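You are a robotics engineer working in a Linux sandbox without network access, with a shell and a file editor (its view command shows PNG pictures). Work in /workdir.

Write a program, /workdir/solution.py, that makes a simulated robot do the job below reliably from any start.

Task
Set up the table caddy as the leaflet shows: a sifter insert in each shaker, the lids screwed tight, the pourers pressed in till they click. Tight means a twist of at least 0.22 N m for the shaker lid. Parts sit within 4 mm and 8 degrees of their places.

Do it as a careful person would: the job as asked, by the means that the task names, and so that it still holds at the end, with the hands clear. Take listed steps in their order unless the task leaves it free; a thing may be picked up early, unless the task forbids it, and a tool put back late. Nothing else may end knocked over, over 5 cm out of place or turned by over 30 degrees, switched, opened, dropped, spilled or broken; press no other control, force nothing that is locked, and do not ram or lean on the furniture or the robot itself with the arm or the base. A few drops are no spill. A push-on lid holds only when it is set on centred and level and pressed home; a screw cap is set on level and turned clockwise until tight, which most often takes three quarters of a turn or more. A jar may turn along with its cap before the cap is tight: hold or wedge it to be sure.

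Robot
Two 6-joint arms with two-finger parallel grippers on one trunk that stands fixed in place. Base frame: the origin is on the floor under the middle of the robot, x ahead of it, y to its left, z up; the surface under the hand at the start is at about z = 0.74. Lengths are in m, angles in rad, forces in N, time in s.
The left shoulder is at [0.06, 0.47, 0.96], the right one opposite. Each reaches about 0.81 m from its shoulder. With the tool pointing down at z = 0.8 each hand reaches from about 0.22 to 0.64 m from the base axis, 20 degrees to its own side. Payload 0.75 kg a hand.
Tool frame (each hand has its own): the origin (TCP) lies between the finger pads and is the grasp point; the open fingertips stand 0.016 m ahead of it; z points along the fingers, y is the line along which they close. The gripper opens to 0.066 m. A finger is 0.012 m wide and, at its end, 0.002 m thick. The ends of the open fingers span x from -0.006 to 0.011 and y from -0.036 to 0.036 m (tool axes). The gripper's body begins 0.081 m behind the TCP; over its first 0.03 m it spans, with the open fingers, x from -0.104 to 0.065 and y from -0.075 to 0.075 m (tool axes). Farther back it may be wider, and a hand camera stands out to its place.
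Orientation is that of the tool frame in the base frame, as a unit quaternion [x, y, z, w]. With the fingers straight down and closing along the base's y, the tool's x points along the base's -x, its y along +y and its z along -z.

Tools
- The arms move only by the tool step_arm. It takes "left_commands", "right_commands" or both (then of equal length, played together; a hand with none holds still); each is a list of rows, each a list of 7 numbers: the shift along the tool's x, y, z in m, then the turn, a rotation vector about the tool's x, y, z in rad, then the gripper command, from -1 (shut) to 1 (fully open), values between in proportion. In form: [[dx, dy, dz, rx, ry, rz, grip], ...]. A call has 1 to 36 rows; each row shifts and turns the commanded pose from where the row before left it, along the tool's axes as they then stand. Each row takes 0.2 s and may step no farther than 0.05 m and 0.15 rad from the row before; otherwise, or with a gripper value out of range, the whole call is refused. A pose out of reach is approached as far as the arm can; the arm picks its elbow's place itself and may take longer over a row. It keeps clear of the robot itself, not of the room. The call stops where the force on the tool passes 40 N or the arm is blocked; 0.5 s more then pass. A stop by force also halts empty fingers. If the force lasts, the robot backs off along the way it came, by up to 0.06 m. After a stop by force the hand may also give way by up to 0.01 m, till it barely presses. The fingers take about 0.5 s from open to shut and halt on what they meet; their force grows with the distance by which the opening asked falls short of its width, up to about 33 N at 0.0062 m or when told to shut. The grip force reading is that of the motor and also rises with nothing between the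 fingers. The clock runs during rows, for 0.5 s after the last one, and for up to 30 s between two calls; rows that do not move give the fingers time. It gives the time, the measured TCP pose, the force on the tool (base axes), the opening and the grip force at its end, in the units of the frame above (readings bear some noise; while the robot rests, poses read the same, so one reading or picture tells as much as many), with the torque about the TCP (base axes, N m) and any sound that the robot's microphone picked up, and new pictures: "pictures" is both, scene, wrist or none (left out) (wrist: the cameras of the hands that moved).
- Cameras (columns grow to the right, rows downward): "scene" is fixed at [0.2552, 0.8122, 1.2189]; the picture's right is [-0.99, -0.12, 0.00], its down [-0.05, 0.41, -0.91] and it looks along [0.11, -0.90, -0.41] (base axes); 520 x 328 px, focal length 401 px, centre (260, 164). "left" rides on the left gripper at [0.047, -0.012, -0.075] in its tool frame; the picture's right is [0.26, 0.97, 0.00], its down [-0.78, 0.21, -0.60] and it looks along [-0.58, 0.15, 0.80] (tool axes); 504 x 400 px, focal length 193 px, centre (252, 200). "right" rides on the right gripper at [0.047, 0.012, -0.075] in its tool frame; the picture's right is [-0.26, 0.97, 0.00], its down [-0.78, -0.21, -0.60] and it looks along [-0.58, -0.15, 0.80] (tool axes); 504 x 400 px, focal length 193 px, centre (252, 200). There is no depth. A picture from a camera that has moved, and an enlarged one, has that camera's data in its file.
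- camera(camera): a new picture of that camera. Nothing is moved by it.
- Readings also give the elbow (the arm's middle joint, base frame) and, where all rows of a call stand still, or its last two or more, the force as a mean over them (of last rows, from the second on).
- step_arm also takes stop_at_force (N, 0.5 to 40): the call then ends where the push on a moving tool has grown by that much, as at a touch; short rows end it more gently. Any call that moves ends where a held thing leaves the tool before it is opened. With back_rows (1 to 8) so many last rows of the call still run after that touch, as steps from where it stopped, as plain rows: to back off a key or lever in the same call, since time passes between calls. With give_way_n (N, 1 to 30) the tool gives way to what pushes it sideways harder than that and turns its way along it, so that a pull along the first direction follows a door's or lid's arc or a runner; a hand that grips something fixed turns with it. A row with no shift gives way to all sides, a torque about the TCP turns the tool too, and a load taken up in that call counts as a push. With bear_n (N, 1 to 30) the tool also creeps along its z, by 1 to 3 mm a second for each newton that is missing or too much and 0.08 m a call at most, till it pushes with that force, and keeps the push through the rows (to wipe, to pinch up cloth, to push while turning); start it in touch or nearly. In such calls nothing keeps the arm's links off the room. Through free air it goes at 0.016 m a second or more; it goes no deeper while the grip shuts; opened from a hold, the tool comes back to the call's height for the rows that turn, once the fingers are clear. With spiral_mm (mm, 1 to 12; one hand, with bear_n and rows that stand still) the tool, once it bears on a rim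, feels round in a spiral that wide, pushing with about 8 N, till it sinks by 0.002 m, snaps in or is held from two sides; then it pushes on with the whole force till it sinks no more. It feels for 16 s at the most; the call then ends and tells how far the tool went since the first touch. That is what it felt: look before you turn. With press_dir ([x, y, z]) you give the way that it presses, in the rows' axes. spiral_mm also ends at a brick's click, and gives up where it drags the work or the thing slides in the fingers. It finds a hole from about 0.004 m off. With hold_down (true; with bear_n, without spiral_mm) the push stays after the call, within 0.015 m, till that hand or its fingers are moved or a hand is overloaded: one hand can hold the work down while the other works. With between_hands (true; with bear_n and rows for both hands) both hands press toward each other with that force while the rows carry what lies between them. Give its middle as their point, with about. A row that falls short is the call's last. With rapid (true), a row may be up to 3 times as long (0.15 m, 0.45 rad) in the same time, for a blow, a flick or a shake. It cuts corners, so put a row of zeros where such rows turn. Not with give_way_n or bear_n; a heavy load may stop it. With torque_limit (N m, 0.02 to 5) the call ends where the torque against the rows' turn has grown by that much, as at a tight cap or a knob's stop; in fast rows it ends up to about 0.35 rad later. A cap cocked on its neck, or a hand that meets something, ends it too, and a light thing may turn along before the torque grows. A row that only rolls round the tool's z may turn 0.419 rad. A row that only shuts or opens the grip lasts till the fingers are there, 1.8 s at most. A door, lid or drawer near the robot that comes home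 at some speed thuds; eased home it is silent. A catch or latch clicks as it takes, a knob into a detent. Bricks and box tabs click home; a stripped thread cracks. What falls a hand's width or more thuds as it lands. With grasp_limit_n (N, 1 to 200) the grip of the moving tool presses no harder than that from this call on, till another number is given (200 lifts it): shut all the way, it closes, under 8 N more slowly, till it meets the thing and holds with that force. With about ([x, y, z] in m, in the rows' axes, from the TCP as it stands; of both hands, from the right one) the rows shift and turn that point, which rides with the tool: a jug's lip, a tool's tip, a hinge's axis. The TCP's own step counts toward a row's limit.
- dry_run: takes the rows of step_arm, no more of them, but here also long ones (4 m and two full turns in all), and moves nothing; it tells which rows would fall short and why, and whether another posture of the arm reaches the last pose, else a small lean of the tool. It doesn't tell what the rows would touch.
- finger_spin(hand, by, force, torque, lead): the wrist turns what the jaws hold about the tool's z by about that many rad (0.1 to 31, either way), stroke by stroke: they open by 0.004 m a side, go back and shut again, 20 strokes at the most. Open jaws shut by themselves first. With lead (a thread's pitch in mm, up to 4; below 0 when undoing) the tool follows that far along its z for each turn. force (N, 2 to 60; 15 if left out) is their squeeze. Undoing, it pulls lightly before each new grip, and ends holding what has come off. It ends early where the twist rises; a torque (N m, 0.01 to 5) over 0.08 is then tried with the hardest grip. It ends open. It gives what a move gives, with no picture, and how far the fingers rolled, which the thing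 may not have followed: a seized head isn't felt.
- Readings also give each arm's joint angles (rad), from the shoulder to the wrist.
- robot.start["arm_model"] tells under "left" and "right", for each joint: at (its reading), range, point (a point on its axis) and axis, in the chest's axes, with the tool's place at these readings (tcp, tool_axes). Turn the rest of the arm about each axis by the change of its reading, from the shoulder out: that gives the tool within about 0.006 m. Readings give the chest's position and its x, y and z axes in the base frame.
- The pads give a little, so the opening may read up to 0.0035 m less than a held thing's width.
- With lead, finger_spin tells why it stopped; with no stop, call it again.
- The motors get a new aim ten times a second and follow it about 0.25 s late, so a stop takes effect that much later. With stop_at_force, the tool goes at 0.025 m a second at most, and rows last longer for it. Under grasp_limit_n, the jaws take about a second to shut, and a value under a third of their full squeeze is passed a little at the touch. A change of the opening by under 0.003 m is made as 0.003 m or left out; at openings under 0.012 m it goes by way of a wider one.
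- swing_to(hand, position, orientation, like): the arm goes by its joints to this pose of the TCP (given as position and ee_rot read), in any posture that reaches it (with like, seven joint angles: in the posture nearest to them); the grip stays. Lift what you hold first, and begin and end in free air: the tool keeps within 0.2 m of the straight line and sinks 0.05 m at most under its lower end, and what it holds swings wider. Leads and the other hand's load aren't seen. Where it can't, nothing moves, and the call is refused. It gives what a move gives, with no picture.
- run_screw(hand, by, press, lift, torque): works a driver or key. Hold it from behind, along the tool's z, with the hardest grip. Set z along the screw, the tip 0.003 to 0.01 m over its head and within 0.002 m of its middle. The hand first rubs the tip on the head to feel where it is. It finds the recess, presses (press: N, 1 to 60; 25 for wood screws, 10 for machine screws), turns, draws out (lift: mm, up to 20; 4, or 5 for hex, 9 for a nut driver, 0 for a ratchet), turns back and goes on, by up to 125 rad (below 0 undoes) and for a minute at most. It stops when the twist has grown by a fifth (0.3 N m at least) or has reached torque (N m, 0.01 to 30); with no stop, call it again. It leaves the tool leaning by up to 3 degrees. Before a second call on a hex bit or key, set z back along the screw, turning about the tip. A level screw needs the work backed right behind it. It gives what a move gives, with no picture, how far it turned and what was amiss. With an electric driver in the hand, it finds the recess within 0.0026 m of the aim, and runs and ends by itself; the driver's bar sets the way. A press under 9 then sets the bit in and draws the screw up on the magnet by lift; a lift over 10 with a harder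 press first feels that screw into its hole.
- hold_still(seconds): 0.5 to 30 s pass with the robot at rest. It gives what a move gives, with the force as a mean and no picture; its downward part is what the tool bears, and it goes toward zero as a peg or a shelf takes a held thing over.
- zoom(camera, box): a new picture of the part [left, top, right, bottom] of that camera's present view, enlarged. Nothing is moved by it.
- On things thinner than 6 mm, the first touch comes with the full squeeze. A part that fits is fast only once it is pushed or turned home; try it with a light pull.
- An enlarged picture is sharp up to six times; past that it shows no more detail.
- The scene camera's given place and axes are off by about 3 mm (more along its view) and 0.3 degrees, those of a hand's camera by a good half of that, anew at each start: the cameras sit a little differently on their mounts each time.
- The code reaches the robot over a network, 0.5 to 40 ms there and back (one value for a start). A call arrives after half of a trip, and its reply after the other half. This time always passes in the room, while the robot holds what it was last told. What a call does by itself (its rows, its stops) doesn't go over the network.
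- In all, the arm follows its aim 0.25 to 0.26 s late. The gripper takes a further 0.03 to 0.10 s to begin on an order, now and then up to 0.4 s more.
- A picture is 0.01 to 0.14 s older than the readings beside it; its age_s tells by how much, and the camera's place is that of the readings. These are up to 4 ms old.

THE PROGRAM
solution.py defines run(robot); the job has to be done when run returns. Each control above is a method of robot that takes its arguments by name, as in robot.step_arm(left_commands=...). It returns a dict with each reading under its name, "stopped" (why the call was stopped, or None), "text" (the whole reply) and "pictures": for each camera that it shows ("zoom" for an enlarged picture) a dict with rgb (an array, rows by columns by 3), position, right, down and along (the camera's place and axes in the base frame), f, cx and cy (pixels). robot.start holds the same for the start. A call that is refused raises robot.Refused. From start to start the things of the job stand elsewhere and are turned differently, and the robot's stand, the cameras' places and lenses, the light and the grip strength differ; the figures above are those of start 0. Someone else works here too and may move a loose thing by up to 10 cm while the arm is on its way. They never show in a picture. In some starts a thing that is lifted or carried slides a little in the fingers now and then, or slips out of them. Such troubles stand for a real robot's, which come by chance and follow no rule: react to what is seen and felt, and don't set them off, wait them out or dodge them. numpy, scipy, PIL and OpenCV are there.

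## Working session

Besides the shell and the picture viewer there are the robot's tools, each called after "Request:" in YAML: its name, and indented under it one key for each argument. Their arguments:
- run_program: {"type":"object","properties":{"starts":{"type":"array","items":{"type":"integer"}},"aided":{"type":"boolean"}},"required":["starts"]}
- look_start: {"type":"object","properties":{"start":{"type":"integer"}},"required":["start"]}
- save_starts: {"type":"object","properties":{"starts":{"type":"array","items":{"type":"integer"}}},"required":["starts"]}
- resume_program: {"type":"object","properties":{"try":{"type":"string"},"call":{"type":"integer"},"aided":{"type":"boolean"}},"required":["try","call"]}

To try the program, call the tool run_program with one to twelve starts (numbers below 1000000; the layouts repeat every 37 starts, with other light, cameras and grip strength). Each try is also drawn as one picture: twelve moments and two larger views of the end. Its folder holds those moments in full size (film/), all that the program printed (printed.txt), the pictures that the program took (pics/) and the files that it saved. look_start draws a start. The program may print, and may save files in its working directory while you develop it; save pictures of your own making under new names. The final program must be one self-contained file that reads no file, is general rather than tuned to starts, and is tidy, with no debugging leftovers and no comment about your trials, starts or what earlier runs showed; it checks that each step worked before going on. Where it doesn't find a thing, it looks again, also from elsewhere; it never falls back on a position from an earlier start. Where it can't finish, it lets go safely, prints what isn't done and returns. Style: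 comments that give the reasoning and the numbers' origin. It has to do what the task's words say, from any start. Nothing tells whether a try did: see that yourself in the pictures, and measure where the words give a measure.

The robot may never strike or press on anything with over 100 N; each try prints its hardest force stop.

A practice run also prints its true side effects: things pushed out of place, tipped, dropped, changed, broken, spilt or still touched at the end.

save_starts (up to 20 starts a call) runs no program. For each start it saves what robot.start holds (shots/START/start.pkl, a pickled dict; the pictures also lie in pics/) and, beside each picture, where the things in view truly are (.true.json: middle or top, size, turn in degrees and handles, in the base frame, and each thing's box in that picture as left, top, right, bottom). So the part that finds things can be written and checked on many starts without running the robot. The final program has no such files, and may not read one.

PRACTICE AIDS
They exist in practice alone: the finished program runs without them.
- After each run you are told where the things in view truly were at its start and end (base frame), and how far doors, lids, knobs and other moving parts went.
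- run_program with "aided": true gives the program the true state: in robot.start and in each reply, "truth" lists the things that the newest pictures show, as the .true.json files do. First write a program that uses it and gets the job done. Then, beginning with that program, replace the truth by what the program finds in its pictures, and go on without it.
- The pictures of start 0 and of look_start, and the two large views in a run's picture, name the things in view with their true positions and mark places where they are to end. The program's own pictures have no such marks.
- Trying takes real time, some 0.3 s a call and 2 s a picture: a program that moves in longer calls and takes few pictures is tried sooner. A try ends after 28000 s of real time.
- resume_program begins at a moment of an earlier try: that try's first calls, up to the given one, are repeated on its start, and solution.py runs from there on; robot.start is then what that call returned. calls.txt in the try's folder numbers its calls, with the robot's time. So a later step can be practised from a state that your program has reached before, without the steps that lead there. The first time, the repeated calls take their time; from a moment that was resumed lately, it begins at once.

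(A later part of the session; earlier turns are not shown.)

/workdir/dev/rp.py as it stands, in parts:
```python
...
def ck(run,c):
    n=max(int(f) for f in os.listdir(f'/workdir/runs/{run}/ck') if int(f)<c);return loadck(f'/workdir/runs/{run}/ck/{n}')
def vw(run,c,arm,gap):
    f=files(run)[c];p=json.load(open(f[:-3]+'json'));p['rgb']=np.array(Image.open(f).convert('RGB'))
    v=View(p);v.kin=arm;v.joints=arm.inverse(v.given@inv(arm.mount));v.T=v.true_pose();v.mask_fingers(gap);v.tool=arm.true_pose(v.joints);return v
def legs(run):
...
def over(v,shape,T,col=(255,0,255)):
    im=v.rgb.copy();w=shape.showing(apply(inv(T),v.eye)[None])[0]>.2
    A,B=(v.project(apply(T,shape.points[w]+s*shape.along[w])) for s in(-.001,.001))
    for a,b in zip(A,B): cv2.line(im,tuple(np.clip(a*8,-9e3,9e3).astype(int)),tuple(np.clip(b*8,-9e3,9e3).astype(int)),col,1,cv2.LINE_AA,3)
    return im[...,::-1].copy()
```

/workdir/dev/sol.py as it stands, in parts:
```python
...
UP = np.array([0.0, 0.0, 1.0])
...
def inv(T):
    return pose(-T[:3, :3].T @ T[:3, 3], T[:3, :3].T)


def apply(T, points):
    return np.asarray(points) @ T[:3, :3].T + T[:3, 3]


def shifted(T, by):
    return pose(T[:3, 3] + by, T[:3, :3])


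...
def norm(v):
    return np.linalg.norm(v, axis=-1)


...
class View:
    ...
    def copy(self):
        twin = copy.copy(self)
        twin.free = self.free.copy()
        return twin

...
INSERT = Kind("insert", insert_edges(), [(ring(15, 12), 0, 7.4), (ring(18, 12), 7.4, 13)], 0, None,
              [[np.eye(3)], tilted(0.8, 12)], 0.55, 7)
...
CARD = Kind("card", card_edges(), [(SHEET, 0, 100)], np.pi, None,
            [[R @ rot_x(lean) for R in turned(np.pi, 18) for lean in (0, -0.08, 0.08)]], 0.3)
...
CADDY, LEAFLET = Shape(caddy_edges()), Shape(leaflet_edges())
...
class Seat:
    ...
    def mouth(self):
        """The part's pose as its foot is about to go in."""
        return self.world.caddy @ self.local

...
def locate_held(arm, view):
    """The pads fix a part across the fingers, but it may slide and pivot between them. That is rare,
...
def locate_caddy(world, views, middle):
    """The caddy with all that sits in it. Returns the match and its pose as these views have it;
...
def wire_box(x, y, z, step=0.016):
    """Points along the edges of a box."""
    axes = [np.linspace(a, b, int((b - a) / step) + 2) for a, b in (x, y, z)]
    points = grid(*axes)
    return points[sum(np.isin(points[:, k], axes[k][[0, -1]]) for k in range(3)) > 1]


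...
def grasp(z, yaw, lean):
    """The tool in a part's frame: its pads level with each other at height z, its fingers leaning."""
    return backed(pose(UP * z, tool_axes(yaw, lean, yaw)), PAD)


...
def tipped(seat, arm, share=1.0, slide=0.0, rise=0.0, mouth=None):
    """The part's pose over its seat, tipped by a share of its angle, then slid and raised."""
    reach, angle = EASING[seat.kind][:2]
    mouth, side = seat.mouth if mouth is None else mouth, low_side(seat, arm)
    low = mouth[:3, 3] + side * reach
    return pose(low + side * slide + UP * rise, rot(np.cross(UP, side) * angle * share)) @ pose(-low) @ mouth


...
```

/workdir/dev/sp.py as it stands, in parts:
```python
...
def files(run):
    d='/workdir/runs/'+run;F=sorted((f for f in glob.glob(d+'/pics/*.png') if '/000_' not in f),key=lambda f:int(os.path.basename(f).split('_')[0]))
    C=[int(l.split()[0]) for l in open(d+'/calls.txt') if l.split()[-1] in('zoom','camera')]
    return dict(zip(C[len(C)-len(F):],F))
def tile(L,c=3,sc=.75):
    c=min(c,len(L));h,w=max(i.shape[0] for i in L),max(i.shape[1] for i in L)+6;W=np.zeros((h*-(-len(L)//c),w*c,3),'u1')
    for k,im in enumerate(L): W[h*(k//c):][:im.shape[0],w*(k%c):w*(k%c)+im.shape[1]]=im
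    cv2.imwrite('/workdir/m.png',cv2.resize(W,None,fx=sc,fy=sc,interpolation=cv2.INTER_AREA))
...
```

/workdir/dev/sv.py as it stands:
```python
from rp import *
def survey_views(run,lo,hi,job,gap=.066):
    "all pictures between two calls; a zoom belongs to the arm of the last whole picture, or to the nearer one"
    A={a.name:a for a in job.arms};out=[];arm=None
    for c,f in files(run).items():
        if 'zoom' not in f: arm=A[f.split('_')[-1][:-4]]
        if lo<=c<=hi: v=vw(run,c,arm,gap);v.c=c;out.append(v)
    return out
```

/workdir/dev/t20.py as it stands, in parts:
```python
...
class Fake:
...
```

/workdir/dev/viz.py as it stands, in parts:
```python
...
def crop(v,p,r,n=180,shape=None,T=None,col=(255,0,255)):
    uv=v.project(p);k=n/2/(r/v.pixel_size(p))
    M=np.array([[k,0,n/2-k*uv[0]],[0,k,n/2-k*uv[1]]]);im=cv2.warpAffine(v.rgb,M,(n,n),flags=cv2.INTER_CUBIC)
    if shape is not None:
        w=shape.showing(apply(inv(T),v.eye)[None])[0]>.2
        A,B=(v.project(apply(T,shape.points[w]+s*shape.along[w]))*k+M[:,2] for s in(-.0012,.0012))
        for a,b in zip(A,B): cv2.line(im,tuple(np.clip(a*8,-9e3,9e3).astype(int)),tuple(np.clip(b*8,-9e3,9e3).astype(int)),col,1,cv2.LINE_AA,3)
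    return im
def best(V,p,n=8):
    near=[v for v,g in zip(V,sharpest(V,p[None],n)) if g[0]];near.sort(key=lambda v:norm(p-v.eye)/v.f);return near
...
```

View /workdir/m.png

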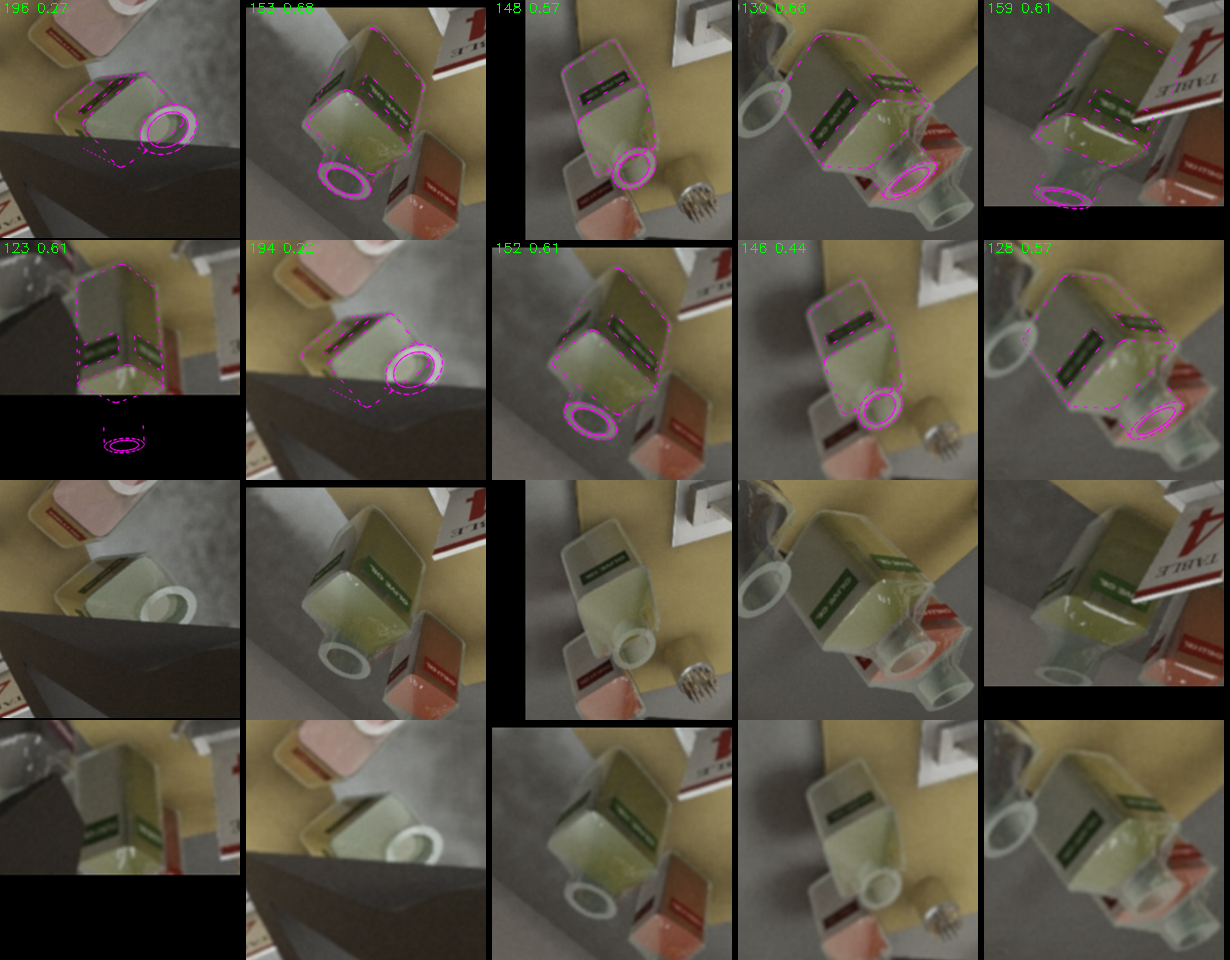

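```bash
cd /workdir && awk '$1>=385 && $1<=577' runs/047_start162/log.txt | grep -v " way " | cut -c1-150 | head -90
```

```text
385 401  dip [-0.4 0.7 -0.6 -0.1 0.0 -0.1] 1.45
387 404  up [0.1 -0.7 -6.4]
388 405  in [0.2 0.4 -11.3] [-4.8, -4.6, 3.0]
389 406  in [-0.3 -0.3 -20.3] [0.7, -0.2, 4.5]
395 411 caddy 0.6917 [-0.4 0.7 0.1 -0.1 -0.3 -0.0]
397 412 SEATED salt salt 0.6076 [-0.4 -1.2 -1.8 0.9 0.7 0.2]
397 412 ck cpu 19
397 412 ck cpu 19
397 412 LEG insert left 0.04 0.036 0.01227 0.3 [0.446 0.218 0.763] chilli flakes [0.431 -0.012 0.833]
403 421 confirm insert 0.7632 [-2.3 0.6 0.1 -0.0 -0.0 0.0]
406 423 confirm insert 0.8359 [-0.1 0.1 0.3 0.0 -0.0 0.0]
408 426 at [0.5 0.1 -0.4 -0.2 0.1 0.3]
410 428 grip 0.0346 0.036 [1.9 -1.4 0.2 -0.3 -0.2 -0.1]
416 434 held 0.7589 [-0.2 0.0 -0.5 0.0 0.3 -0.0] 0.0346
418 435 caddy 0.7449 [3.3 -0.3 -0.6 -0.0 -0.3 -0.4]
420 438  dip [2.2 0.9 1.6 -0.2 -0.1 0.3] 2.792
422 442  up [-0.8 3.2 -4.1]
423 443  in [-0.2 -1.9 -4.7] [-9.6, 11.6, 3.3]
429 447 caddy 0.8063 [-0.1 -1.0 0.0 0.4 -0.0 0.1]
431 448 SEATED insert chilli flakes 0 [0.0 0.0 0.0 0.0 0.0 0.0]
445 471 AGAIN 0.7832 [-0.6 0.7 2.0 -0.5 0.5 0.0]
445 471 ck cpu 20
445 471 LEG insert left 0.7346 0.036 0.01389 0.6 [0.383 0.101 0.762] oregano [0.436 -0.083 0.833]
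451 484 confirm insert 0.8014 [-0.1 -2.1 -0.7 -0.0 0.0 0.0]
454 487 confirm insert 0.8333 [-0.2 0.1 0.1 -0.0 0.0 0.0]
456 489 at [1.2 -0.1 0.9 0.2 -0.2 -0.1]
458 492 grip 0.0346 0.036 [-0.8 0.5 -3.0 -0.1 0.4 0.1]
464 498 held 0.7473 [-1.1 0.6 -0.7 -0.0 0.0 0.0] 0.0346
466 500 caddy 0.757 [0.6 -0.0 -0.3 0.6 -0.1 0.4]
468 502  dip [0.0 0.3 1.9 -0.2 0.2 0.4] -2.54
470 506  up [-2.3 0.7 -0.6]
471 507  in [1.3 -0.6 -2.0] [-11.3, 13.4, 4.1]
472 509  wiggle [1.6 -0.7 -2.1]
476 513 held 0.7315 [-0.2 -0.3 0.2 0.1 0.1 -0.0] 0.0346
478 514 caddy 0.789 [0.1 -1.1 -1.4 0.5 -0.3 -0.2]
480 517  dip [-1.3 -0.3 3.2 -0.4 0.1 0.0] -1.725
482 521  up [-1.2 1.1 -0.7]
483 522  in [-0.3 -1.5 -0.3] [-9.7, 13.3, 6.3]
484 524  wiggle [-0.703 -0.302 -0.779]
488 528 held 0.7383 [-0.0 -0.0 -0.1 0.0 -0.0 -0.0] 0.0346
490 530 caddy 0.7652 [-0.9 -0.2 -0.8 0.7 -0.3 0.2]
492 532  dip [0.2 -0.6 2.6 -0.5 0.2 0.2] -3.091
494 536  up [-1.0 1.4 0.4]
495 537  in [0.900 -0.635 -0.899] [-8.8, 11.8, 4.2]
496 539  wiggle [0.6 -1.3 -1.1]
500 543 held 0.748 [0.0 -0.1 0.2 0.1 0.0 -0.0] 0.0346
502 544 caddy 0.762 [-0.5 -0.7 -1.1 0.6 -0.4 -0.1]
504 546  dip [0.7 0.6 1.7 -0.5 0.0 0.3] -3.126
506 551  up [-0.750 0.497 0.380]
507 552  in [0.7 -1.4 0.1] [-10.7, 13.3, 5.6]
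508 554  wiggle [-0.0 -1.6 0.3]
512 558 held 0.7479 [-0.1 0.2 -0.3 0.0 0.0 -0.0] 0.0346
514 559 caddy 0.7704 [-0.4 0.5 0.1 0.7 -0.1 -0.1]
516 561  dip [-0.5 0.4 1.5 -0.1 -0.1 0.3] -2.107
518 566  up [-1.9 0.3 -0.3]
519 567  in [0.8 -1.5 -0.4] [-10.1, 13.2, 4.1]
520 569  wiggle [-0.448 -0.818 -0.481]
520 569 TROUBLE the insert does not go in
527 576 held 0.7468 [0.2 1.1 -0.1 -0.1 0.1 0.0] 0.0346
529 579 down [2.8 -0.6 1.2 -0.1 -0.1 0.5]
535 584 confirm insert 0.8056 [0.6 -0.6 0.5 -0.0 0.0 0.0]
535 584 ck cpu 21
535 584 LEG insert right 1.078 0.036 0.01311 0.45 [0.389 0.093 0.761] cheese [0.437 -0.151 0.833]
542 604 confirm insert 0.7964 [0.9 3.6 0.5 0.0 -0.0 -0.0]
545 607 confirm insert 0.8235 [-0.0 0.1 0.1 0.0 -0.0 -0.0]
547 609 at [-0.7 -0.1 -0.5 -0.3 0.2 0.1]
549 611 grip 0.0346 0.036 [1.2 1.1 1.0 0.3 0.0 0.0]
552 617 !! step_arm stopped in row 11 (right hand): the held thing left the tool; the commanded pose is now the measured one thud
552 617 TROUBLE stopped in row 11 (right hand): the held thing left the tool; the commanded pose is now the measured one
577 638 EXC Traceback (most recent call last):
```

```bash
cd /workdir && cat src/25_arm.py src/63_routes.py
```

```text
# ---------------------------------------------------------------- moving an arm
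FULL_GAP, NO_GAP = 0.066, 0.0004  # shut on the card, the gap reads 0.001
STIFFNESS = np.array([120, 280, 250, 45, 110, 20.0])  # N m per rad, from pressing on the table


def usual_lead(q, way):
    """How far a soft joint rests short of its aim: from gravity, and from friction in the way that
    it last moved. Both grow with the links' lever arms (rad, found by stepping each joint to and fro)."""
    fore = np.sin(q[1] + q[2])
    hand = fore * np.cos(q[4]) + np.cos(q[1] + q[2]) * np.sin(q[4]) * np.cos(q[3])
    elbow = fore + hand / 2
    shoulder = np.sin(q[1] + DOG_LEG) + elbow
    return (way * [0.002, 0.0087 * shoulder, 0.0083, 0.0033, 0.0043, 0.0016]
            - [0, 0.004 + 0.0087 * shoulder, 0.0073 * elbow, 0, 0.005 * hand, 0])


class Stopped(Exception):
    """A move ended early: it met something, or the held thing left the fingers."""


class Arm(Kinematics):
    """Moves one arm to true poses. It keeps track of the commanded pose, `aim`."""

    def __init__(self, robot, name):
        super().__init__(name, robot.start)
        self.robot = robot
        self.reply = robot.start
        self.aim = self.read_pose(self.reply)
        self.target = self.joints  # where the joints are meant to be
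        self.way = np.zeros(6, int)  # the way that each joint last moved
        self.learnt = np.zeros((3, 6))  # for each way, what this arm needs beyond the usual lead
        self.opening = FULL_GAP
        self.engaged = False  # whether the fingers, or their load, are down among things
        self.clicks = 0
        self.taken_at = None  # the tool's pose at its last grasp
        self.load, self.hold, self.width = None, None, 0.0  # the held part, the tool in its frame, its width

    @property
    def joints(self):
        return self.inverse(self.read_pose(self.reply))

    @property
    def pose(self):
        return self.true_pose(self.joints)

    @property
    def gap(self):
        return self.reply[self.name + "_finger_gap"]

    @property
    def goal(self):
        """Where the tool is meant to be."""
        return self.true_pose(self.target)

    @property
    def lead(self):
        """The joints' aim less their target."""
        return usual_lead(self.target, self.way) + self.learnt[self.way, range(6)]

    @property
    def load_pose(self):
        return self.pose @ inv(self.hold)

    def true_pose(self, q):
        return self.forward(q + self.offsets(q))

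    def joints_for(self, T):
        q = self.inverse(T)
        if not np.isfinite(q).all():
            raise Stopped("out of reach")
        return q - self.offsets(q - self.errors[:6])

    def rows_to(self, T):
        """Rows from the aim to T, split to keep within 0.05 m and 0.15 rad each."""
        start, twist = self.aim, between(self.aim, T)
        count = int(max(norm(twist[:3]) / 0.049, norm(twist[3:]) / 0.149)) + 1
        rows = []
        for k in range(1, count + 1):
            goal = nudged(start, twist * k / count)
            step = inv(self.aim) @ goal
            rows.append([*step[:3, 3].tolist(), *rotvec(step[:3, :3]).tolist(),
                         2 * float(self.opening) / FULL_GAP - 1])
            self.aim = goal
        return rows

    def send(self, rows, **options):
        for k in range(0, len(rows), 36):
            try:
                self.reply = self.robot.step_arm(**{self.name + "_commands": rows[k:k + 36]},
                                                 pictures="none", **options)
                why = self.reply["stopped"] or ("out of reach" in self.reply["text"] and "out of reach")
                self.clicks += "snap" in str(self.reply.get("heard"))
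            except self.robot.Refused as refusal:
                why = str(refusal)
            if why:
                self.take_over()
                raise Stopped(why)

    def take_over(self):
        """After a stop or one of the robot's own skills, it goes on from where the tool is."""
        self.target = self.joints
        self.aim = self.forward(self.target + self.lead)

    def follow(self, path, **options):
        """Goes through these joint places, leading each joint by its friction."""
        rows = []
        for q in path:
            self.way = np.where(abs(q - self.target) > 0.0007, np.sign(q - self.target), self.way).astype(int)
            self.target = q
            rows += self.rows_to(self.forward(q + self.lead))
        self.send(rows, **options)

    def line_path(self, start, T, step):
        twist = between(start, T)
        count = int(max(norm(twist[:3]) / step, norm(twist[3:]) / min(0.13, 8 * step))) + 1
        return [self.joints_for(nudged(start, twist * k / count)) for k in range(1, count + 1)]

    def line(self, *poses, step=0.03, **options):
        """Straight lines through these true poses, `step` m in each 0.2 s."""
        path = []
        for start, T in zip((self.goal,) + poses, poses):
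            path += self.line_path(start, T, step)
        self.follow(path, **options)

    def trim(self):
        """After a move in free air: what each joint still misses goes into its lead."""
        if norm(self.goal[:3, 3] - self.pose[:3, 3]) > 0.008:  # more than friction explains
            note("ADRIFT", between(self.goal, self.pose) * DEG, (self.target - self.joints) * 1e3)  #D
            return self.fix_aim()
        miss = np.clip(self.target - self.joints, -0.008, 0.008)
        self.learnt += 0.15 * miss
        self.learnt[self.way, range(6)] += 0.3 * miss
        self.learnt = self.learnt.clip(-0.012, 0.012)

    def press(self, T, force):
        """Aims past a pose by as much as the joints give under a downward force, so that the
        tool pushes straight and does not drift sideways."""
        q = self.target = self.joints_for(T)
        sink = (self.forward(q)[2, 3] - self.forward(q + 1e-4 * np.eye(6))[:, 2, 3]) / 1e-4
        self.send(self.rows_to(self.forward(q + self.lead + sink * force / STIFFNESS)))

    def twist(self, poses, torque):
        """Turns through these poses, one in each 0.2 s. Returns whether this torque ended it."""
        try:
            self.follow([self.joints_for(T) for T in poses], torque_limit=torque)
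        except Stopped as why:
            if "torque" not in str(why):
                raise
            return True
        return False

    def grip(self, opening):
        self.opening = float(np.clip(opening, 0, FULL_GAP))
        self.send(self.rows_to(self.aim))

    def fix_aim(self):
        """Rows count on from the robot's own aim, which a stop or a row that falls short shifts unseen.
        Its joint move, here to where the tool should already be, makes that aim known again."""
        self.way = 0 * self.way
        aim = self.forward(self.target + self.lead)
        try:
            self.reply = self.robot.swing_to(hand=self.name, position=aim[:3, 3].tolist(),
                                             orientation=Rotation.from_matrix(aim[:3, :3]).as_quat().tolist(),
                                             like=list(self.reply[self.name + "_joint angles"]))
        except self.robot.Refused:
            return
        self.aim = aim

    def travel(self, T, speed=1.0):
        """Along a straight line in joint space; at full speed the tool makes 0.2 m a second."""
        start, goal = self.target, self.joints_for(T)
        probe = self.forward(np.linspace(start, goal, 9))
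        twists = np.array([between(a, b) for a, b in zip(probe, probe[1:])])
        count = int(8 * max(norm(twists[:, :3]).max() / 0.04, norm(twists[:, 3:]).max() / 0.135) / speed) + 1
        self.follow(np.linspace(start, goal, count + 1)[1:])

    def rest(self):
        """Lets the arm come to rest, since a picture is up to 0.14 s older than its readings."""
        self.reply = self.robot.hold_still(seconds=0.5)

    def look(self, box=None):
        """A picture of this hand's camera, or of a box in it (as shares of its size), enlarged."""
        if box is None:
            return View(self.robot.camera(camera=self.name)["pictures"][self.name], self, self.reply)
        box = np.round(np.tile(self.frame, 2) * box).astype(int).tolist()
        return View(self.robot.zoom(camera=self.name, box=box)["pictures"]["zoom"], self, self.reply)

    def look_at(self, point, radius):
        """A picture enlarged to a ball round a point."""
        x, y, z = apply(inv(self.pose @ self.mount @ self.remount()), point)
        z = max(z, 0.02)
        half = np.clip(self.focal * radius * norm([x, y, z]) / z ** 2 / self.frame[1], 1 / 12, 1 / 2)
        middle = np.clip(self.focal * np.array([x, y]) / z / self.frame + 0.5, half, 1 - half)
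        return self.look(np.r_[middle - half, middle + half])
# ---------------------------------------------------------------- ways through the air
# What a second of travel costs beyond itself while it keeps none, one, ... or all of the MARGINS.
RISK = np.array([300, 40, 12, 3, 0])
# A joint's change counts as this many seconds for each rad, at the speed of Arm.travel.
PACE = np.array([2.7, 2.5, 2.0, 1.0, 1.3, 1.3])


def side_pose(arm, x, y, z, yaw=0.0, lean=0.0, towards=0.0):
    """A pose of the right hand, y counted outward; for the left hand, its mirror image."""
    return pose([x, -arm.side * y, z], tool_axes(arm.side * yaw, lean, arm.side * towards))


def route(arm, heights, start, goal, body):
    """The poses to travel through, each with the speed on the way to it. They are chosen from
    poses above the two ends; a stretched arm can only rise if it also draws in."""
    poses = [start, goal, side_pose(arm, 0.36, 0.25, 1.1)]
    for T in (start, goal):
        inward = unit((arm.shoulder - T[:3, 3]) * [1, 1, 0])
        poses += [shifted(T, rise * (UP + k * inward)) for rise in (0.035, 0.08, 0.14, 0.21) for k in (0, 0.6, 1.4)]
    poses = np.array(poses)
    poses = poses[np.isfinite(strain(arm, poses)) | (np.arange(len(poses)) < 2)]
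    q = arm.inverse(poses)
    cost = norm((q[:, None] - q) * PACE) + 0.8  # each call ends with a pause
    risks = {}
    while True:  # only the stretches of the best way so far are checked
        before, way = dijkstra(cost, indices=1, return_predecessors=True)[1], [0]
        while way[-1] != 1:
            way.append(before[way[-1]])
        stretches = list(zip(way, way[1:]))
        if all(s in risks for s in stretches):
            return [(poses[j], 0.4 if risks[i, j] else 1.0) for i, j in stretches]
        for i, j in set(stretches) - set(risks):
            forearms, tools = arm.links(np.linspace(q[i], q[j], int(10 * cost[i, j]))[1:-1])
            kept = np.minimum(heights.room(tools, body, 0.015), heights.room(forearms, FOREARM_BODY, 0.015))
            risks[i, j] = risks[j, i] = RISK[kept].mean() * (cost[i, j] - 0.8)
            cost[i, j] = cost[j, i] = cost[i, j] + risks[i, j]


def viewpoints(arms, heights, target, count, distance=0.2, front=np.zeros(3)):
    """A few (arm, tool pose) from which a place shows clear of things and fingers: from different
    sides, and rather from its front."""
    ray = unit(np.array([-0.15, 0, 1]))  # in tool axes: in the upper half of the picture
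    R = np.array([tool_axes(towards + turn, lean, towards) for towards in np.arange(12) * np.pi / 6
                  for lean in (0.1, 0.35, 0.65) for turn in (0, 0.8, -0.8, 1.6, -1.6, np.pi)] * 3)
    far = np.repeat(distance * np.array([0.8, 1.1, 1.5]), len(R) // 3)
    looks = R @ ray
    sight = target - looks[:, None] * np.linspace(0.035, far, 20).T[..., None]
    blocked = (heights.plain[heights.cells(sight[..., 0], sight[..., 1])] > sight[..., 2]).any(1)
    poses = np.array([pose(target - looks * far[:, None] - R @ arm.mount[:3, 3], R) for arm in arms])
    cost = np.array([effort(arm, heights, T, FULL_GAP, (-0.03, 0)) for arm, T in zip(arms, poses)])
    cost += 8 * blocked + 2 * far / distance + 4 * looks @ front
    chosen = []
    while len(chosen) < count and np.isfinite(cost.min()):
        a, k = np.unravel_index(cost.argmin(), cost.shape)
        chosen.append((arms[a], poses[a, k]))
        cost += 6 * np.exp(-(norm(looks - looks[k]) / 0.5) ** 2)
        cost[a] -= 0.5  # a change of arms takes time
    return sorted(chosen, key=lambda c: c[0].name)
```

```bash
cd /workdir/dev && export OMP_NUM_THREADS=1 OPENBLAS_NUM_THREADS=1 && cat > t71.py <<'EOF'
from sv import *
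run='047_start162';job=ck(run,446);W=job.world;A=job.arms[0];L=[]
seat=W.steps[1][1];sh=seat.below.occupant
for c in (466,478,490,502,514):
    v=vw(run,c,A,.0346);m,C=locate_caddy(W,[v],seat.mouth[:3,3]);T=C@inv(W.caddy)@sh.pose
    L.append(crop(v,apply(T,UP*.06),.05,300,sh.shape,T)[...,::-1].copy())
for c in (464,476,488,500,512): L.append(cv2.resize(cv2.imread(files(run)[c]),(378,300)))
V=survey_views(run,553,577,job)
p=np.array([.52,-.006,.777])
for v in best(V,p,5): L.append(crop(v,p,.05,300)[...,::-1].copy())
tile(L,5,.85)
EOF
python3 t71.py; grep -E "SEATED oregano|LEG oregano" ../runs/047_start162/log.txt
```

```text
281 259 LEG oregano left 2.054 0.038 0.071 0.6 [0.546 0.075 0.795] oregano [0.435 -0.081 0.762]
317 299 SEATED oregano oregano 0 [0.0 0.0 0.0 0.0 0.0 0.0]
```

View /workdir/m.png

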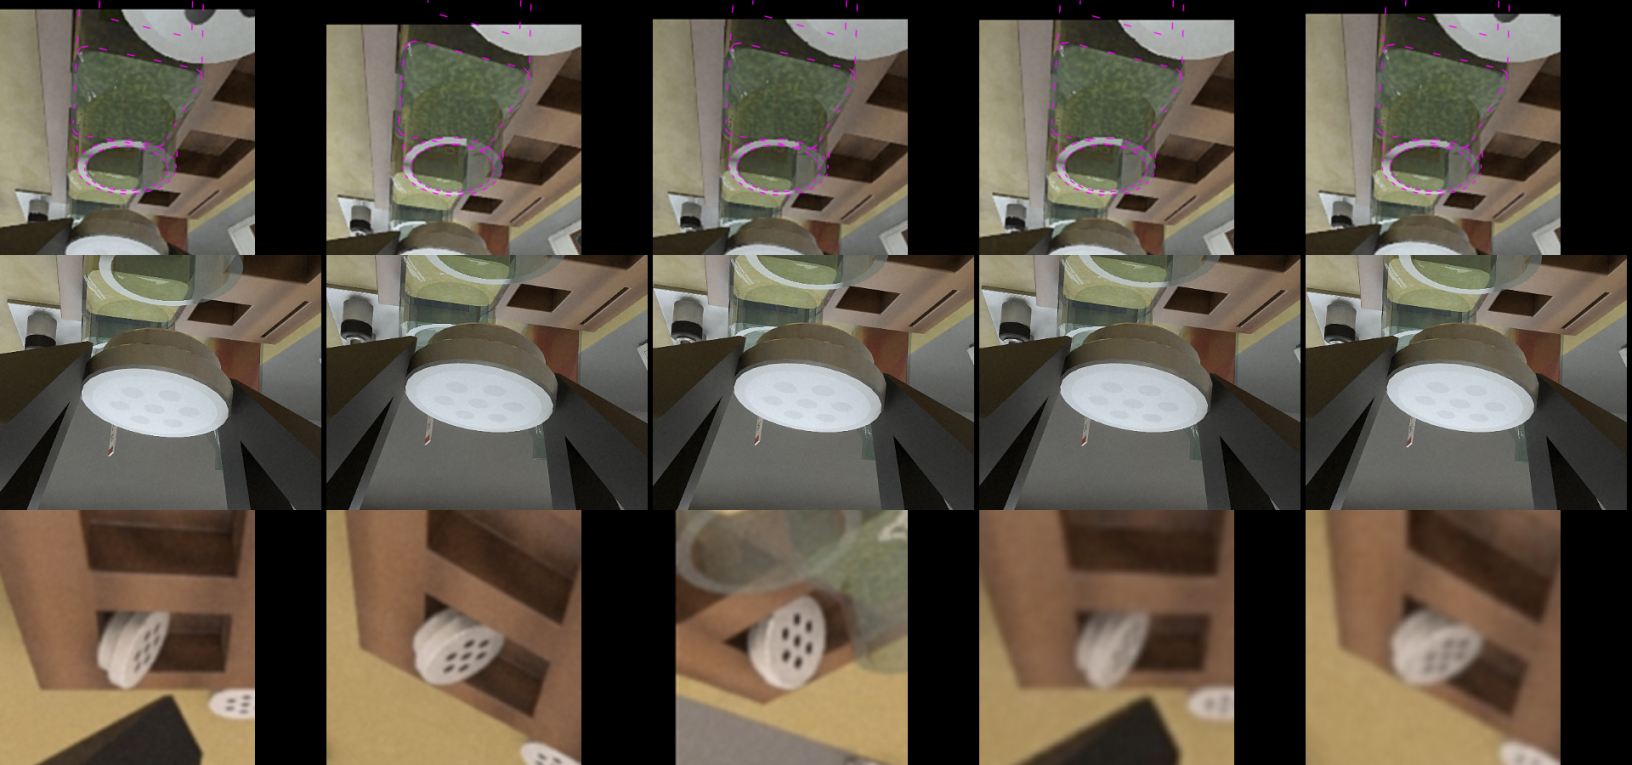

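```bash
cd /workdir/dev && export OMP_NUM_THREADS=1 OPENBLAS_NUM_THREADS=1 && cat > t72.py <<'EOF'
from sv import *
import glob
rows=[]
for d in sorted(glob.glob('/workdir/runs/04[237]_*')):
    run=os.path.basename(d)
    for leg in legs(run):
        if leg['kind'] is not INSERT or leg['seat']=='None': continue
        dips=[e for e in leg['ev'] if e[1]=='dip'];cad=[e for e in leg['ev'] if e[1]=='caddy']
        if not dips or not cad: continue
        try: job=ck(run,leg['c']+1)
        except Exception as e: continue
        W=job.world;A=[a for a in job.arms if a.name==leg['arm']][0];seat=[s for s in W.steps[1] if s.name==leg['seat']][0]
        v=vw(run,cad[0][0],A,.0346);tool=v.tool
        hov=tipped(seat,A,rise=.022);T=shifted(tool,-UP*.0255)
        lean=np.arccos(-T[2,2]);cam=apply(T,wire_box((0.035,0.068),(-0.026,0.026),(-0.10,-0.064),.004));rail=apply(T,wire_box((-0.024,0.024),(-0.076,0.076),(-0.09,-0.056),.004))
        def gap(P):
            best=1
            for s in W.steps[1]:
                if s is seat: continue
                c=s.mouth[:3,3];top=c[2]+.0056*s.filled
                best=min(best,np.hypot(np.maximum(norm(P[:,:2]-c[:2])-.019,0),np.maximum(P[:,2]-top,0)).min())
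            return best*1e3
        z=[float(e[2].split('[')[1].split()[2]) for e in dips];up=[float(e[2].split('[')[1].split(']')[0].split()[2]) for e in leg['ev'] if e[1]=='up']
        rows.append((len(dips),run[-3:],leg['arm'][0],leg['lean'],round(lean,2),round(T[2,0],2),round(T[2,1],2),round(gap(cam),1),round(gap(rail),1),z[0],up[0],round(norm((T[:3,3]-A.shoulder)[:2]),2)))
print('tries run arm lean tippedlean xz yz camgap railgap dipz upz reach')
for r in sorted(rows,key=lambda r:(-r[0],r[7])): 
    if r[0]>1 or r[7]<25 or r[4]>.7: print(*r)
print(len(rows))
EOF
python3 t72.py
```

```text
tries run arm lean tippedlean xz yz camgap railgap dipz upz reach
5 147 l 0.75 0.93 -0.77 0.21 2.4 22.4 2.2 -0.9 0.62
5 151 l 0.6 0.85 -0.74 0.12 17.0 33.9 1.3 -2.6 0.66
5 162 l 0.6 0.84 -0.73 0.15 17.4 29.8 1.9 -0.6 0.66
4 153 l 0.75 1.02 -0.85 -0.07 28.6 21.5 -0.3 -1.8 0.72
3 135 l 0.6 0.86 -0.75 0.12 16.4 39.6 0.9 -0.98 0.66
3 136 l 0.6 0.85 -0.74 -0.13 18.9 37.3 2.1 -0.8 0.66
3 157 l 0.45 0.68 -0.61 0.16 27.1 42.6 3.4 -2.7 0.62
3 140 l 0.45 0.7 -0.63 -0.14 32.3 41.7 6.5 0.4 0.62
3 146 l 0.6 0.87 -0.76 -0.06 32.8 26.4 2.1 -1.2 0.69
3 138 l 0.3 0.58 -0.55 0.0 120.8 95.4 -0.2 -2.2 0.6
2 142 l 0.6 0.86 -0.75 0.09 20.1 32.5 -0.1 -2.8 0.66
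2 141 l 0.45 0.7 -0.64 0.1 27.1 43.0 1.3 -2.1 0.62
2 144 l 0.45 0.7 -0.63 0.14 28.8 42.3 2.3 -2.3 0.62
2 140 l 0.3 0.56 -0.53 -0.0 57.4 44.8 0.1 -3.5 0.62
1 135 l 0.75 1.01 -0.84 0.09 8.6 23.9 -0.6 -2.4 0.71
1 152 l 0.75 0.99 -0.82 0.15 9.2 21.2 2.1 -3.5 0.69
1 147 l 0.75 0.98 -0.82 0.14 12.2 24.2 1.0 -2.9 0.68
1 161 l 0.6 0.85 -0.74 0.11 12.7 32.7 -0.5 -4.8 0.68
1 137 l 0.6 0.83 -0.72 0.16 14.5 27.1 2.4 -5.1 0.63
1 135 l 0.6 0.86 -0.75 0.12 15.0 39.4 0.4 -2.9 0.66
1 141 l 0.6 0.86 -0.75 0.09 15.2 32.9 1.9 -3.7 0.68
1 136 l 0.6 0.85 -0.75 -0.11 15.5 34.3 1.1 -3.2 0.66
1 148 l 0.6 0.86 -0.75 0.08 16.4 34.9 -0.4 -4.0 0.67
1 143 l 0.6 0.84 -0.73 0.16 17.1 30.3 0.2 -4.2 0.63
1 157 l 0.6 0.87 -0.76 0.08 17.4 34.1 0.8 -4.6 0.67
1 136 l 0.6 0.84 -0.74 -0.12 18.2 34.0 4.5 -0.2 0.66
1 166 l 0.6 0.83 -0.72 0.15 19.2 29.8 1.2 -4.3 0.65
1 153 l 0.6 0.83 -0.72 0.15 21.1 34.2 -0.9 -1.8 0.66
1 146 l 0.6 0.87 -0.77 0.01 21.4 29.5 -1.0 -3.4 0.69
1 154 l 0.6 0.84 -0.73 0.13 22.5 33.5 1.2 -5.1 0.66
1 170 l 0.6 0.85 -0.74 0.13 22.6 35.5 -0.2 -3.7 0.65
1 163 l 0.45 0.71 -0.65 0.1 23.0 39.1 -0.1 -2.9 0.63
1 145 l 0.6 0.87 -0.76 0.01 23.2 29.1 0.4 -3.3 0.69
1 149 l 0.6 0.77 -0.65 0.24 23.8 30.9 1.0 -4.5 0.56
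1 152 l 0.45 0.71 -0.65 0.09 23.9 40.3 0.3 -4.8 0.63
1 147 l 0.45 0.68 -0.61 0.15 24.0 36.3 2.7 -3.2 0.62
1 149 l 0.45 0.67 -0.6 0.18 24.0 39.4 0.3 -4.9 0.63
1 163 l 0.6 0.87 -0.76 0.01 24.5 32.2 -2.2 -4.3 0.69
1 164 l 0.75 1.01 -0.84 -0.06 29.8 18.2 -0.3 -3.1 0.71
1 142 l 0.75 1.0 -0.84 -0.06 30.2 17.6 -1.6 -2.8 0.71
1 155 r 0.45 0.71 -0.64 0.13 31.3 46.6 -0.8 -4.6 0.62
1 161 l 0.45 0.71 -0.64 0.11 31.5 45.3 -0.2 -4.6 0.62
1 167 l 0.6 0.86 -0.75 -0.06 35.4 28.9 -2.0 -3.0 0.68
1 168 l 0.6 0.87 -0.76 -0.04 35.5 31.9 -1.0 -2.5 0.68
1 150 l 0.6 0.86 -0.76 0.02 35.6 30.2 -0.6 -4.8 0.69
1 170 l 0.6 0.87 -0.76 -0.03 35.7 29.6 1.0 -4.2 0.69
1 165 l 0.6 0.87 -0.76 -0.03 35.8 30.4 0.2 -0.3 0.69
1 165 l 0.45 0.71 -0.65 0.06 36.3 45.2 -1.5 -1.0 0.64
1 158 l 0.45 0.72 -0.66 -0.02 40.2 39.7 -0.2 -4.8 0.65
1 156 r 0.45 0.71 -0.64 -0.1 41.2 37.7 -0.4 -5.3 0.63
1 158 l 0.75 1.0 -0.84 -0.1 45.3 27.1 0.7 -5.1 0.7
1 154 l 0.75 1.01 -0.84 -0.08 46.0 26.7 -3.1 -5.7 0.7
1 139 r 0.75 0.82 -0.68 0.27 47.0 54.7 1.2 -3.0 0.52
1 144 l 0.6 0.86 -0.75 -0.08 47.6 30.6 0.6 -2.8 0.67
1 155 l 0.6 0.86 -0.76 0.06 48.3 31.7 -0.8 -5.6 0.69
1 155 r 0.6 0.86 -0.75 -0.1 49.1 31.9 -0.6 -0.4 0.67
1 164 l 0.6 0.86 -0.75 -0.12 50.1 33.1 0.8 -4.8 0.65
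1 150 l 0.45 0.71 -0.65 0.08 51.3 36.6 1.3 -1.4 0.64
1 168 l 0.6 0.84 -0.73 0.14 75.3 52.6 0.4 -4.7 0.65
1 155 l 0.6 0.82 -0.72 0.16 76.3 51.9 -0.6 -6.4 0.64
1 156 l 0.75 1.0 -0.84 0.1 79.8 55.3 -2.5 -4.9 0.7
1 159 l 0.45 0.71 -0.64 0.11 79.9 56.7 0.7 -2.8 0.63
1 156 l 0.6 0.87 -0.76 0.07 87.5 69.2 -0.4 -4.5 0.69
1 159 l -0.6 0.74 0.63 -0.24 94.7 46.6 -0.1 -2.6 0.58
1 160 l 0.6 0.86 -0.76 0.07 103.4 84.2 -0.1 -0.5 0.67
1 137 r 1.05 1.12 -0.86 -0.25 128.3 115.0 -0.3 -3.1 0.51
1 143 r 0.6 0.8 -0.69 -0.19 136.7 110.0 0.5 -3.9 0.49
148
```

```bash
cd /workdir && awk '$1>=1090 && $1<=1335' runs/047_start168/log.txt | grep -v " way " | cut -c1-130 | head -120
```

```text
1091 1391  dip [-1.6 -0.9 2.7 -0.2 -0.1 -0.1] -0.5376
1092 1392  dip [-1.4 -2.1 6.8 -0.0 -0.5 -0.5] 0.6326
1094 1394  dip [-0.1 0.7 2.5 -0.4 -0.1 0.3] 1.937
1095 1395  dip [-0.1 -1.4 6.5 -0.1 -0.6 -0.3] 4.01
1097 1397  dip [-2.5 -2.5 2.9 -0.8 -0.1 0.0] -0.4109
1098 1398  dip [-2.0 -3.6 6.2 -0.6 -0.9 -0.7] 0.7834
1103 1402 held 0.6512 [-0.0 0.6 0.0 -0.5 0.1 -0.0] 0.0008
1105 1404 caddy 0.566 [-0.2 0.0 0.7 -0.1 -0.3 0.1]
1107 1406  dip [0.2 -0.9 2.5 -0.2 -0.1 0.1] 1.009
1108 1407  dip [0.4 -2.1 6.3 -0.2 -0.5 -0.3] 2.63
1110 1409  dip [0.4 1.0 2.3 -0.0 0.1 0.2] -0.3729
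1111 1410  dip [0.2 -0.7 6.2 0.3 -0.5 -0.3] 1.129
1113 1412  dip [0.4 -1.1 2.5 -0.4 -0.5 0.1] 0.6108
1114 1413  dip [0.2 -2.1 6.3 -0.4 -0.7 -0.2] 1.88
1116 1415  dip [-0.0 -0.5 2.3 -0.3 -0.2 -0.1] 2.77
1117 1416  dip [0.0 -2.3 6.2 -0.0 -0.7 -0.5] 4.369
1119 1418  dip [0.2 -2.3 2.5 -0.4 -0.1 0.0] -0.3589
1120 1419  dip [-0.2 -3.0 6.2 -0.2 -0.6 -0.3] 0.3139
1122 1422  dip [1.3 -0.8 2.3 -0.1 0.1 0.0] -0.3329
1123 1422  dip [1.0 -3.1 6.2 0.1 -0.8 -0.7] 2.103
1125 1425  dip [-0.1 -2.7 2.6 -0.1 -0.2 -0.1] 0.9048
1126 1426  dip [-0.3 -4.4 6.1 0.1 -0.6 -0.6] 2.593
1128 1428  dip [2.0 -1.8 2.5 -0.2 -0.2 -0.1] 3.538
1129 1429  dip [2.1 -2.2 6.3 -0.4 -0.5 -0.1] 4.263
1131 1431  dip [-0.6 -3.9 2.4 -0.4 -0.1 0.0] -1.247
1132 1432  dip [-1.2 -4.6 6.3 -0.3 -0.7 -0.4] -0.3971
1137 1436 held 0.5022 [-0.4 0.6 0.2 -0.7 -0.1 -0.6] 0.0008
1139 1437 caddy 0.5555 [0.0 0.0 0.6 -0.1 -0.3 -0.1]
1141 1440  dip [0.7 -2.0 2.6 -0.1 -0.1 0.0] 2.125
1142 1441  dip [0.5 -3.3 6.3 -0.0 -0.6 -0.5] 3.581
1144 1443  dip [1.3 -0.3 2.6 0.0 0.0 0.0] 0.324
1145 1444  dip [1.2 -1.7 6.2 0.2 -0.5 -0.4] 1.701
1147 1446  dip [0.6 -1.6 2.4 -0.1 -0.1 0.0] -0.09594
1148 1447  dip [0.7 -2.3 6.1 0.1 -0.5 -0.2] 0.4002
1150 1449  dip [1.7 -2.5 2.4 -0.3 0.0 -0.2] 4.169
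1151 1450  dip [1.1 -4.5 6.5 -0.0 -0.7 -0.8] 6.157
1153 1452  dip [-0.7 -3.6 2.4 -0.2 -0.1 -0.5] -0.1275
1154 1453  dip [0.2 -3.8 6.4 -0.2 -0.5 -0.5] 0.01187
1156 1455  dip [0.2 -1.7 2.6 -0.2 0.1 -0.4] -0.4126
1157 1456  dip [-0.1 -3.6 6.1 0.1 -0.5 -0.9] 1.293
1159 1458  dip [-0.4 -2.6 2.4 -0.0 -0.2 -0.5] -0.3989
1160 1459  dip [-0.1 -3.6 6.1 0.1 -0.5 -0.9] 0.583
1162 1462  dip [0.6 0.1 2.5 0.2 -0.1 0.1] 0.2893
1163 1462  dip [1.1 -2.0 6.4 0.2 -0.5 -0.5] 2.716
1165 1465  dip [-0.0 -4.0 2.5 -0.4 -0.3 -0.2] -0.07503
1166 1466  dip [0.1 -4.5 6.3 -0.4 -0.3 -0.4] 0.6011
1171 1470 held 0.5521 [-0.2 0.6 0.1 -0.4 -0.1 -0.5] 0.0008
1173 1471 caddy 0.5021 [-0.8 0.0 1.3 0.1 -0.5 0.5]
1175 1474  dip [1.0 -1.7 2.3 -0.4 -0.3 0.1] 2.239
1176 1474  dip [1.5 -2.3 6.0 -0.4 -0.6 -0.3] 2.994
1178 1477  dip [2.8 -1.8 2.3 -0.1 -0.3 -0.2] 2.046
1179 1478  dip [2.8 -2.9 5.7 -0.0 -0.9 -0.6] 3.298
1181 1480  dip [0.7 -3.8 1.8 -0.2 -0.2 -0.6] 1.656
1182 1481  dip [1.0 -4.4 5.9 -0.3 -0.3 -0.9] 2.601
1184 1483  dip [1.8 -2.4 1.9 -0.1 -0.3 -0.1] 1.967
1185 1484  dip [2.7 -3.8 5.7 -0.6 -0.5 -0.2] 4.042
1187 1486  dip [0.3 -2.7 1.7 -0.6 -0.3 -0.1] -1.534
1188 1487  dip [0.8 -3.2 5.6 -0.5 -0.6 -0.3] -1.057
1190 1489  dip [2.0 -2.1 1.9 -0.3 -0.3 -0.1] -0.1849
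1191 1490  dip [2.3 -3.0 5.8 -0.4 -0.4 -0.4] 1.061
1193 1492  dip [0.6 -3.6 2.6 -0.4 -0.3 -0.0] 0.7331
1194 1494  dip [0.2 -3.9 5.9 -0.3 -0.4 -0.3] 1.039
1196 1496  dip [2.2 -3.3 1.8 -0.5 -0.3 -0.1] 4.098
1197 1497  dip [2.3 -4.4 5.9 -0.3 -0.8 -0.5] 5.181
1199 1499  dip [0.8 -5.3 1.9 -0.4 0.1 0.1] -1.472
1200 1500  dip [0.9 -6.5 5.2 -0.3 -0.6 -1.0] 0.1608
1205 1504 held 0.543 [-0.1 -0.0 0.1 -0.1 -0.0 -0.1] 0.0008
1207 1505 caddy 0.5166 [0.5 0.0 1.2 0.1 -0.4 -0.3]
1209 1508  dip [1.6 -4.6 4.0 -0.5 -0.4 -0.4] 5.504
1211 1510  dip [1.7 -3.8 3.4 -0.8 -0.2 -0.2] 3.54
1213 1512  dip [1.9 -4.1 2.4 -0.6 -0.2 -0.4] 0.02532
1214 1513  dip [2.4 -4.1 5.7 -0.6 -0.3 -0.4] -0.001498
1216 1515  dip [2.2 -2.7 3.7 -0.6 -0.2 0.0] 1.281
1218 1517  dip [2.3 -4.5 2.9 -0.6 -0.3 -0.1] -0.9839
1219 1518  dip [2.7 -4.8 5.6 -0.7 -0.8 -0.5] -0.3759
1221 1520  dip [1.6 -4.1 3.3 -0.8 -0.3 -0.1] 1.134
1223 1522  dip [0.5 -5.0 3.8 -0.8 -0.3 -0.1] 0.5665
1225 1524  dip [2.2 -3.7 4.7 -0.6 -0.3 -0.1] 2.664
1227 1526  dip [1.0 -5.1 1.7 -0.3 -0.3 -0.3] -3.012
1228 1527  dip [1.2 -5.4 5.7 -0.7 -0.8 -0.4] -2.225
1229 1528 TROUBLE the card does not go in
1236 1535 held 0.4977 [-0.0 0.3 0.0 -0.1 -0.0 -0.3] 0.0008
1238 1536 caddy 0.6191 [-1.1 -0.2 1.0 -0.0 -0.6 0.3]
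1240 1540 down [6.2 -4.9 13.7 -1.5 -0.8 0.8]
1256 1552 confirm card 0.1677 [-3.4 -4.1 -0.3 0.3 -3.8 3.9]
1256 1552 TROUBLE the card has moved
1282 1584 still card 0.1715
1282 1584 faint card 2.483 [0.505 0.004 0.784]
1298 1615 faint card 1.821 [0.362 0.058 0.807]
1314 1643 faint card 1.157 [0.530 0.021 0.811]
1331 1674 REFOUND card [0.505 0.004 0.784] [0.020 0.023 -0.028] 0.003474
1331 1674 ck cpu 34
```

```bash
cd /workdir && grep -E "LEG (card|tooth)" runs/047_start168/log.txt; awk '$1>=1030 && $1<=1090' runs/047_start168/log.txt | grep -v " way " | cut -c1-130 | head -40; cd dev;  export OMP_NUM_THREADS=1 OPENBLAS_NUM_THREADS=1; cat > t73.py <<'EOF'
from sv import *
run='047_start168';leg=[l for l in legs(run) if l['kind'] is CARD][0];job=ck(run,leg['c']+1);W=job.world;A=job.arms[leg['arm']=='right'];L=[]
seat=W.steps[4][0]
for e in [e for e in leg['ev'] if e[1]=='caddy'][:3]:
    v=vw(run,e[0],A,.001);m,C=locate_caddy(W,[v],seat.mouth[:3,3]);L.append(cv2.resize(over(v,CADDY,C),None,fx=1,fy=1))
for e in [e for e in leg['ev'] if e[1]=='held'][:3]:
    v=vw(run,e[0],A,.001);m,h=locate_held(Fake(v,CARD,grasp(leg['z'],0,leg['lean']),.001,.002),v) if 0 else (0,grasp(leg['z'],0,leg['lean']))
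    L.append(over(v,CARD.shape,v.tool@inv(h)))
tile(L,3,1)
EOF
python3 t73.py
```

```text
928 1202 LEG toothpicks right 6.655 0.03 0.035 2.1 [0.441 -0.515 0.757] None [0.404 0.073 0.769]
954 1237 LEG toothpicks left 2.776 0.03 0.035 0.75 [0.401 0.107 0.769] toothpicks [0.542 -0.033 0.762]
989 1278 LEG card right 4.255 0.002 0.075 0.15 [0.500 -0.351 0.810] None [0.402 -0.018 0.762]
1040 1331 LEG card left 1.147 0.002 0.075 0.6 [0.391 -0.005 0.810] card [0.544 0.011 0.762]
1040 1331 confirm card 0.6266 [0.5 -1.3 2.2 -6.8 -7.6 -0.1]
1040 1331 ck cpu 29
1040 1331 LEG card left 1.147 0.002 0.075 0.6 [0.391 -0.005 0.810] card [0.544 0.011 0.762]
1056 1351 confirm card 0.7599 [1.2 -3.1 -1.0 -3.0 -1.0 0.2]
1059 1354 confirm card 0.7444 [0.0 0.0 -0.1 0.0 -0.0 -0.0]
1061 1356 at [0.0 0.7 -1.3 -0.1 0.0 0.1]
1063 1358 grip 0.0008 0.002 [1.2 -0.2 0.8 -0.1 0.0 -0.0]
1069 1368 held 0.6984 [-7.2 -0.3 7.2 -0.7 -2.5 -0.3] 0.0008
1071 1370 caddy 0.5366 [1.3 -0.5 0.8 -0.1 -0.4 -0.1]
1073 1372  dip [0.2 -0.4 2.6 -0.2 -0.5 0.2] 0.4993
1074 1373  dip [0.3 -0.8 6.5 -0.3 -0.5 0.0] 1.075
1076 1375  dip [1.6 -1.7 2.7 -1.0 -0.1 0.4] 3.859
1077 1376  dip [1.4 -2.0 6.5 -0.8 -0.7 0.3] 3.756
1079 1378  dip [-0.0 -1.6 2.7 -0.5 -0.5 0.4] -0.6611
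1080 1379  dip [-0.0 -3.3 6.6 -0.3 -0.8 -0.1] 1.02
1082 1381  dip [1.0 -0.6 2.6 -0.6 -0.2 0.2] 1.828
1083 1382  dip [0.7 -2.4 6.5 -0.2 -1.0 -0.6] 3.588
1085 1384  dip [0.2 -1.1 2.8 -0.4 -0.3 0.2] -2.372
1086 1385  dip [0.6 -1.5 6.5 -0.6 -0.4 -0.1] -1.635
1088 1388  dip [1.1 -0.3 2.6 -0.6 -0.3 0.1] -0.00727
1089 1389  dip [1.6 -0.4 5.9 -0.4 -1.0 -0.2] 0.01405
```

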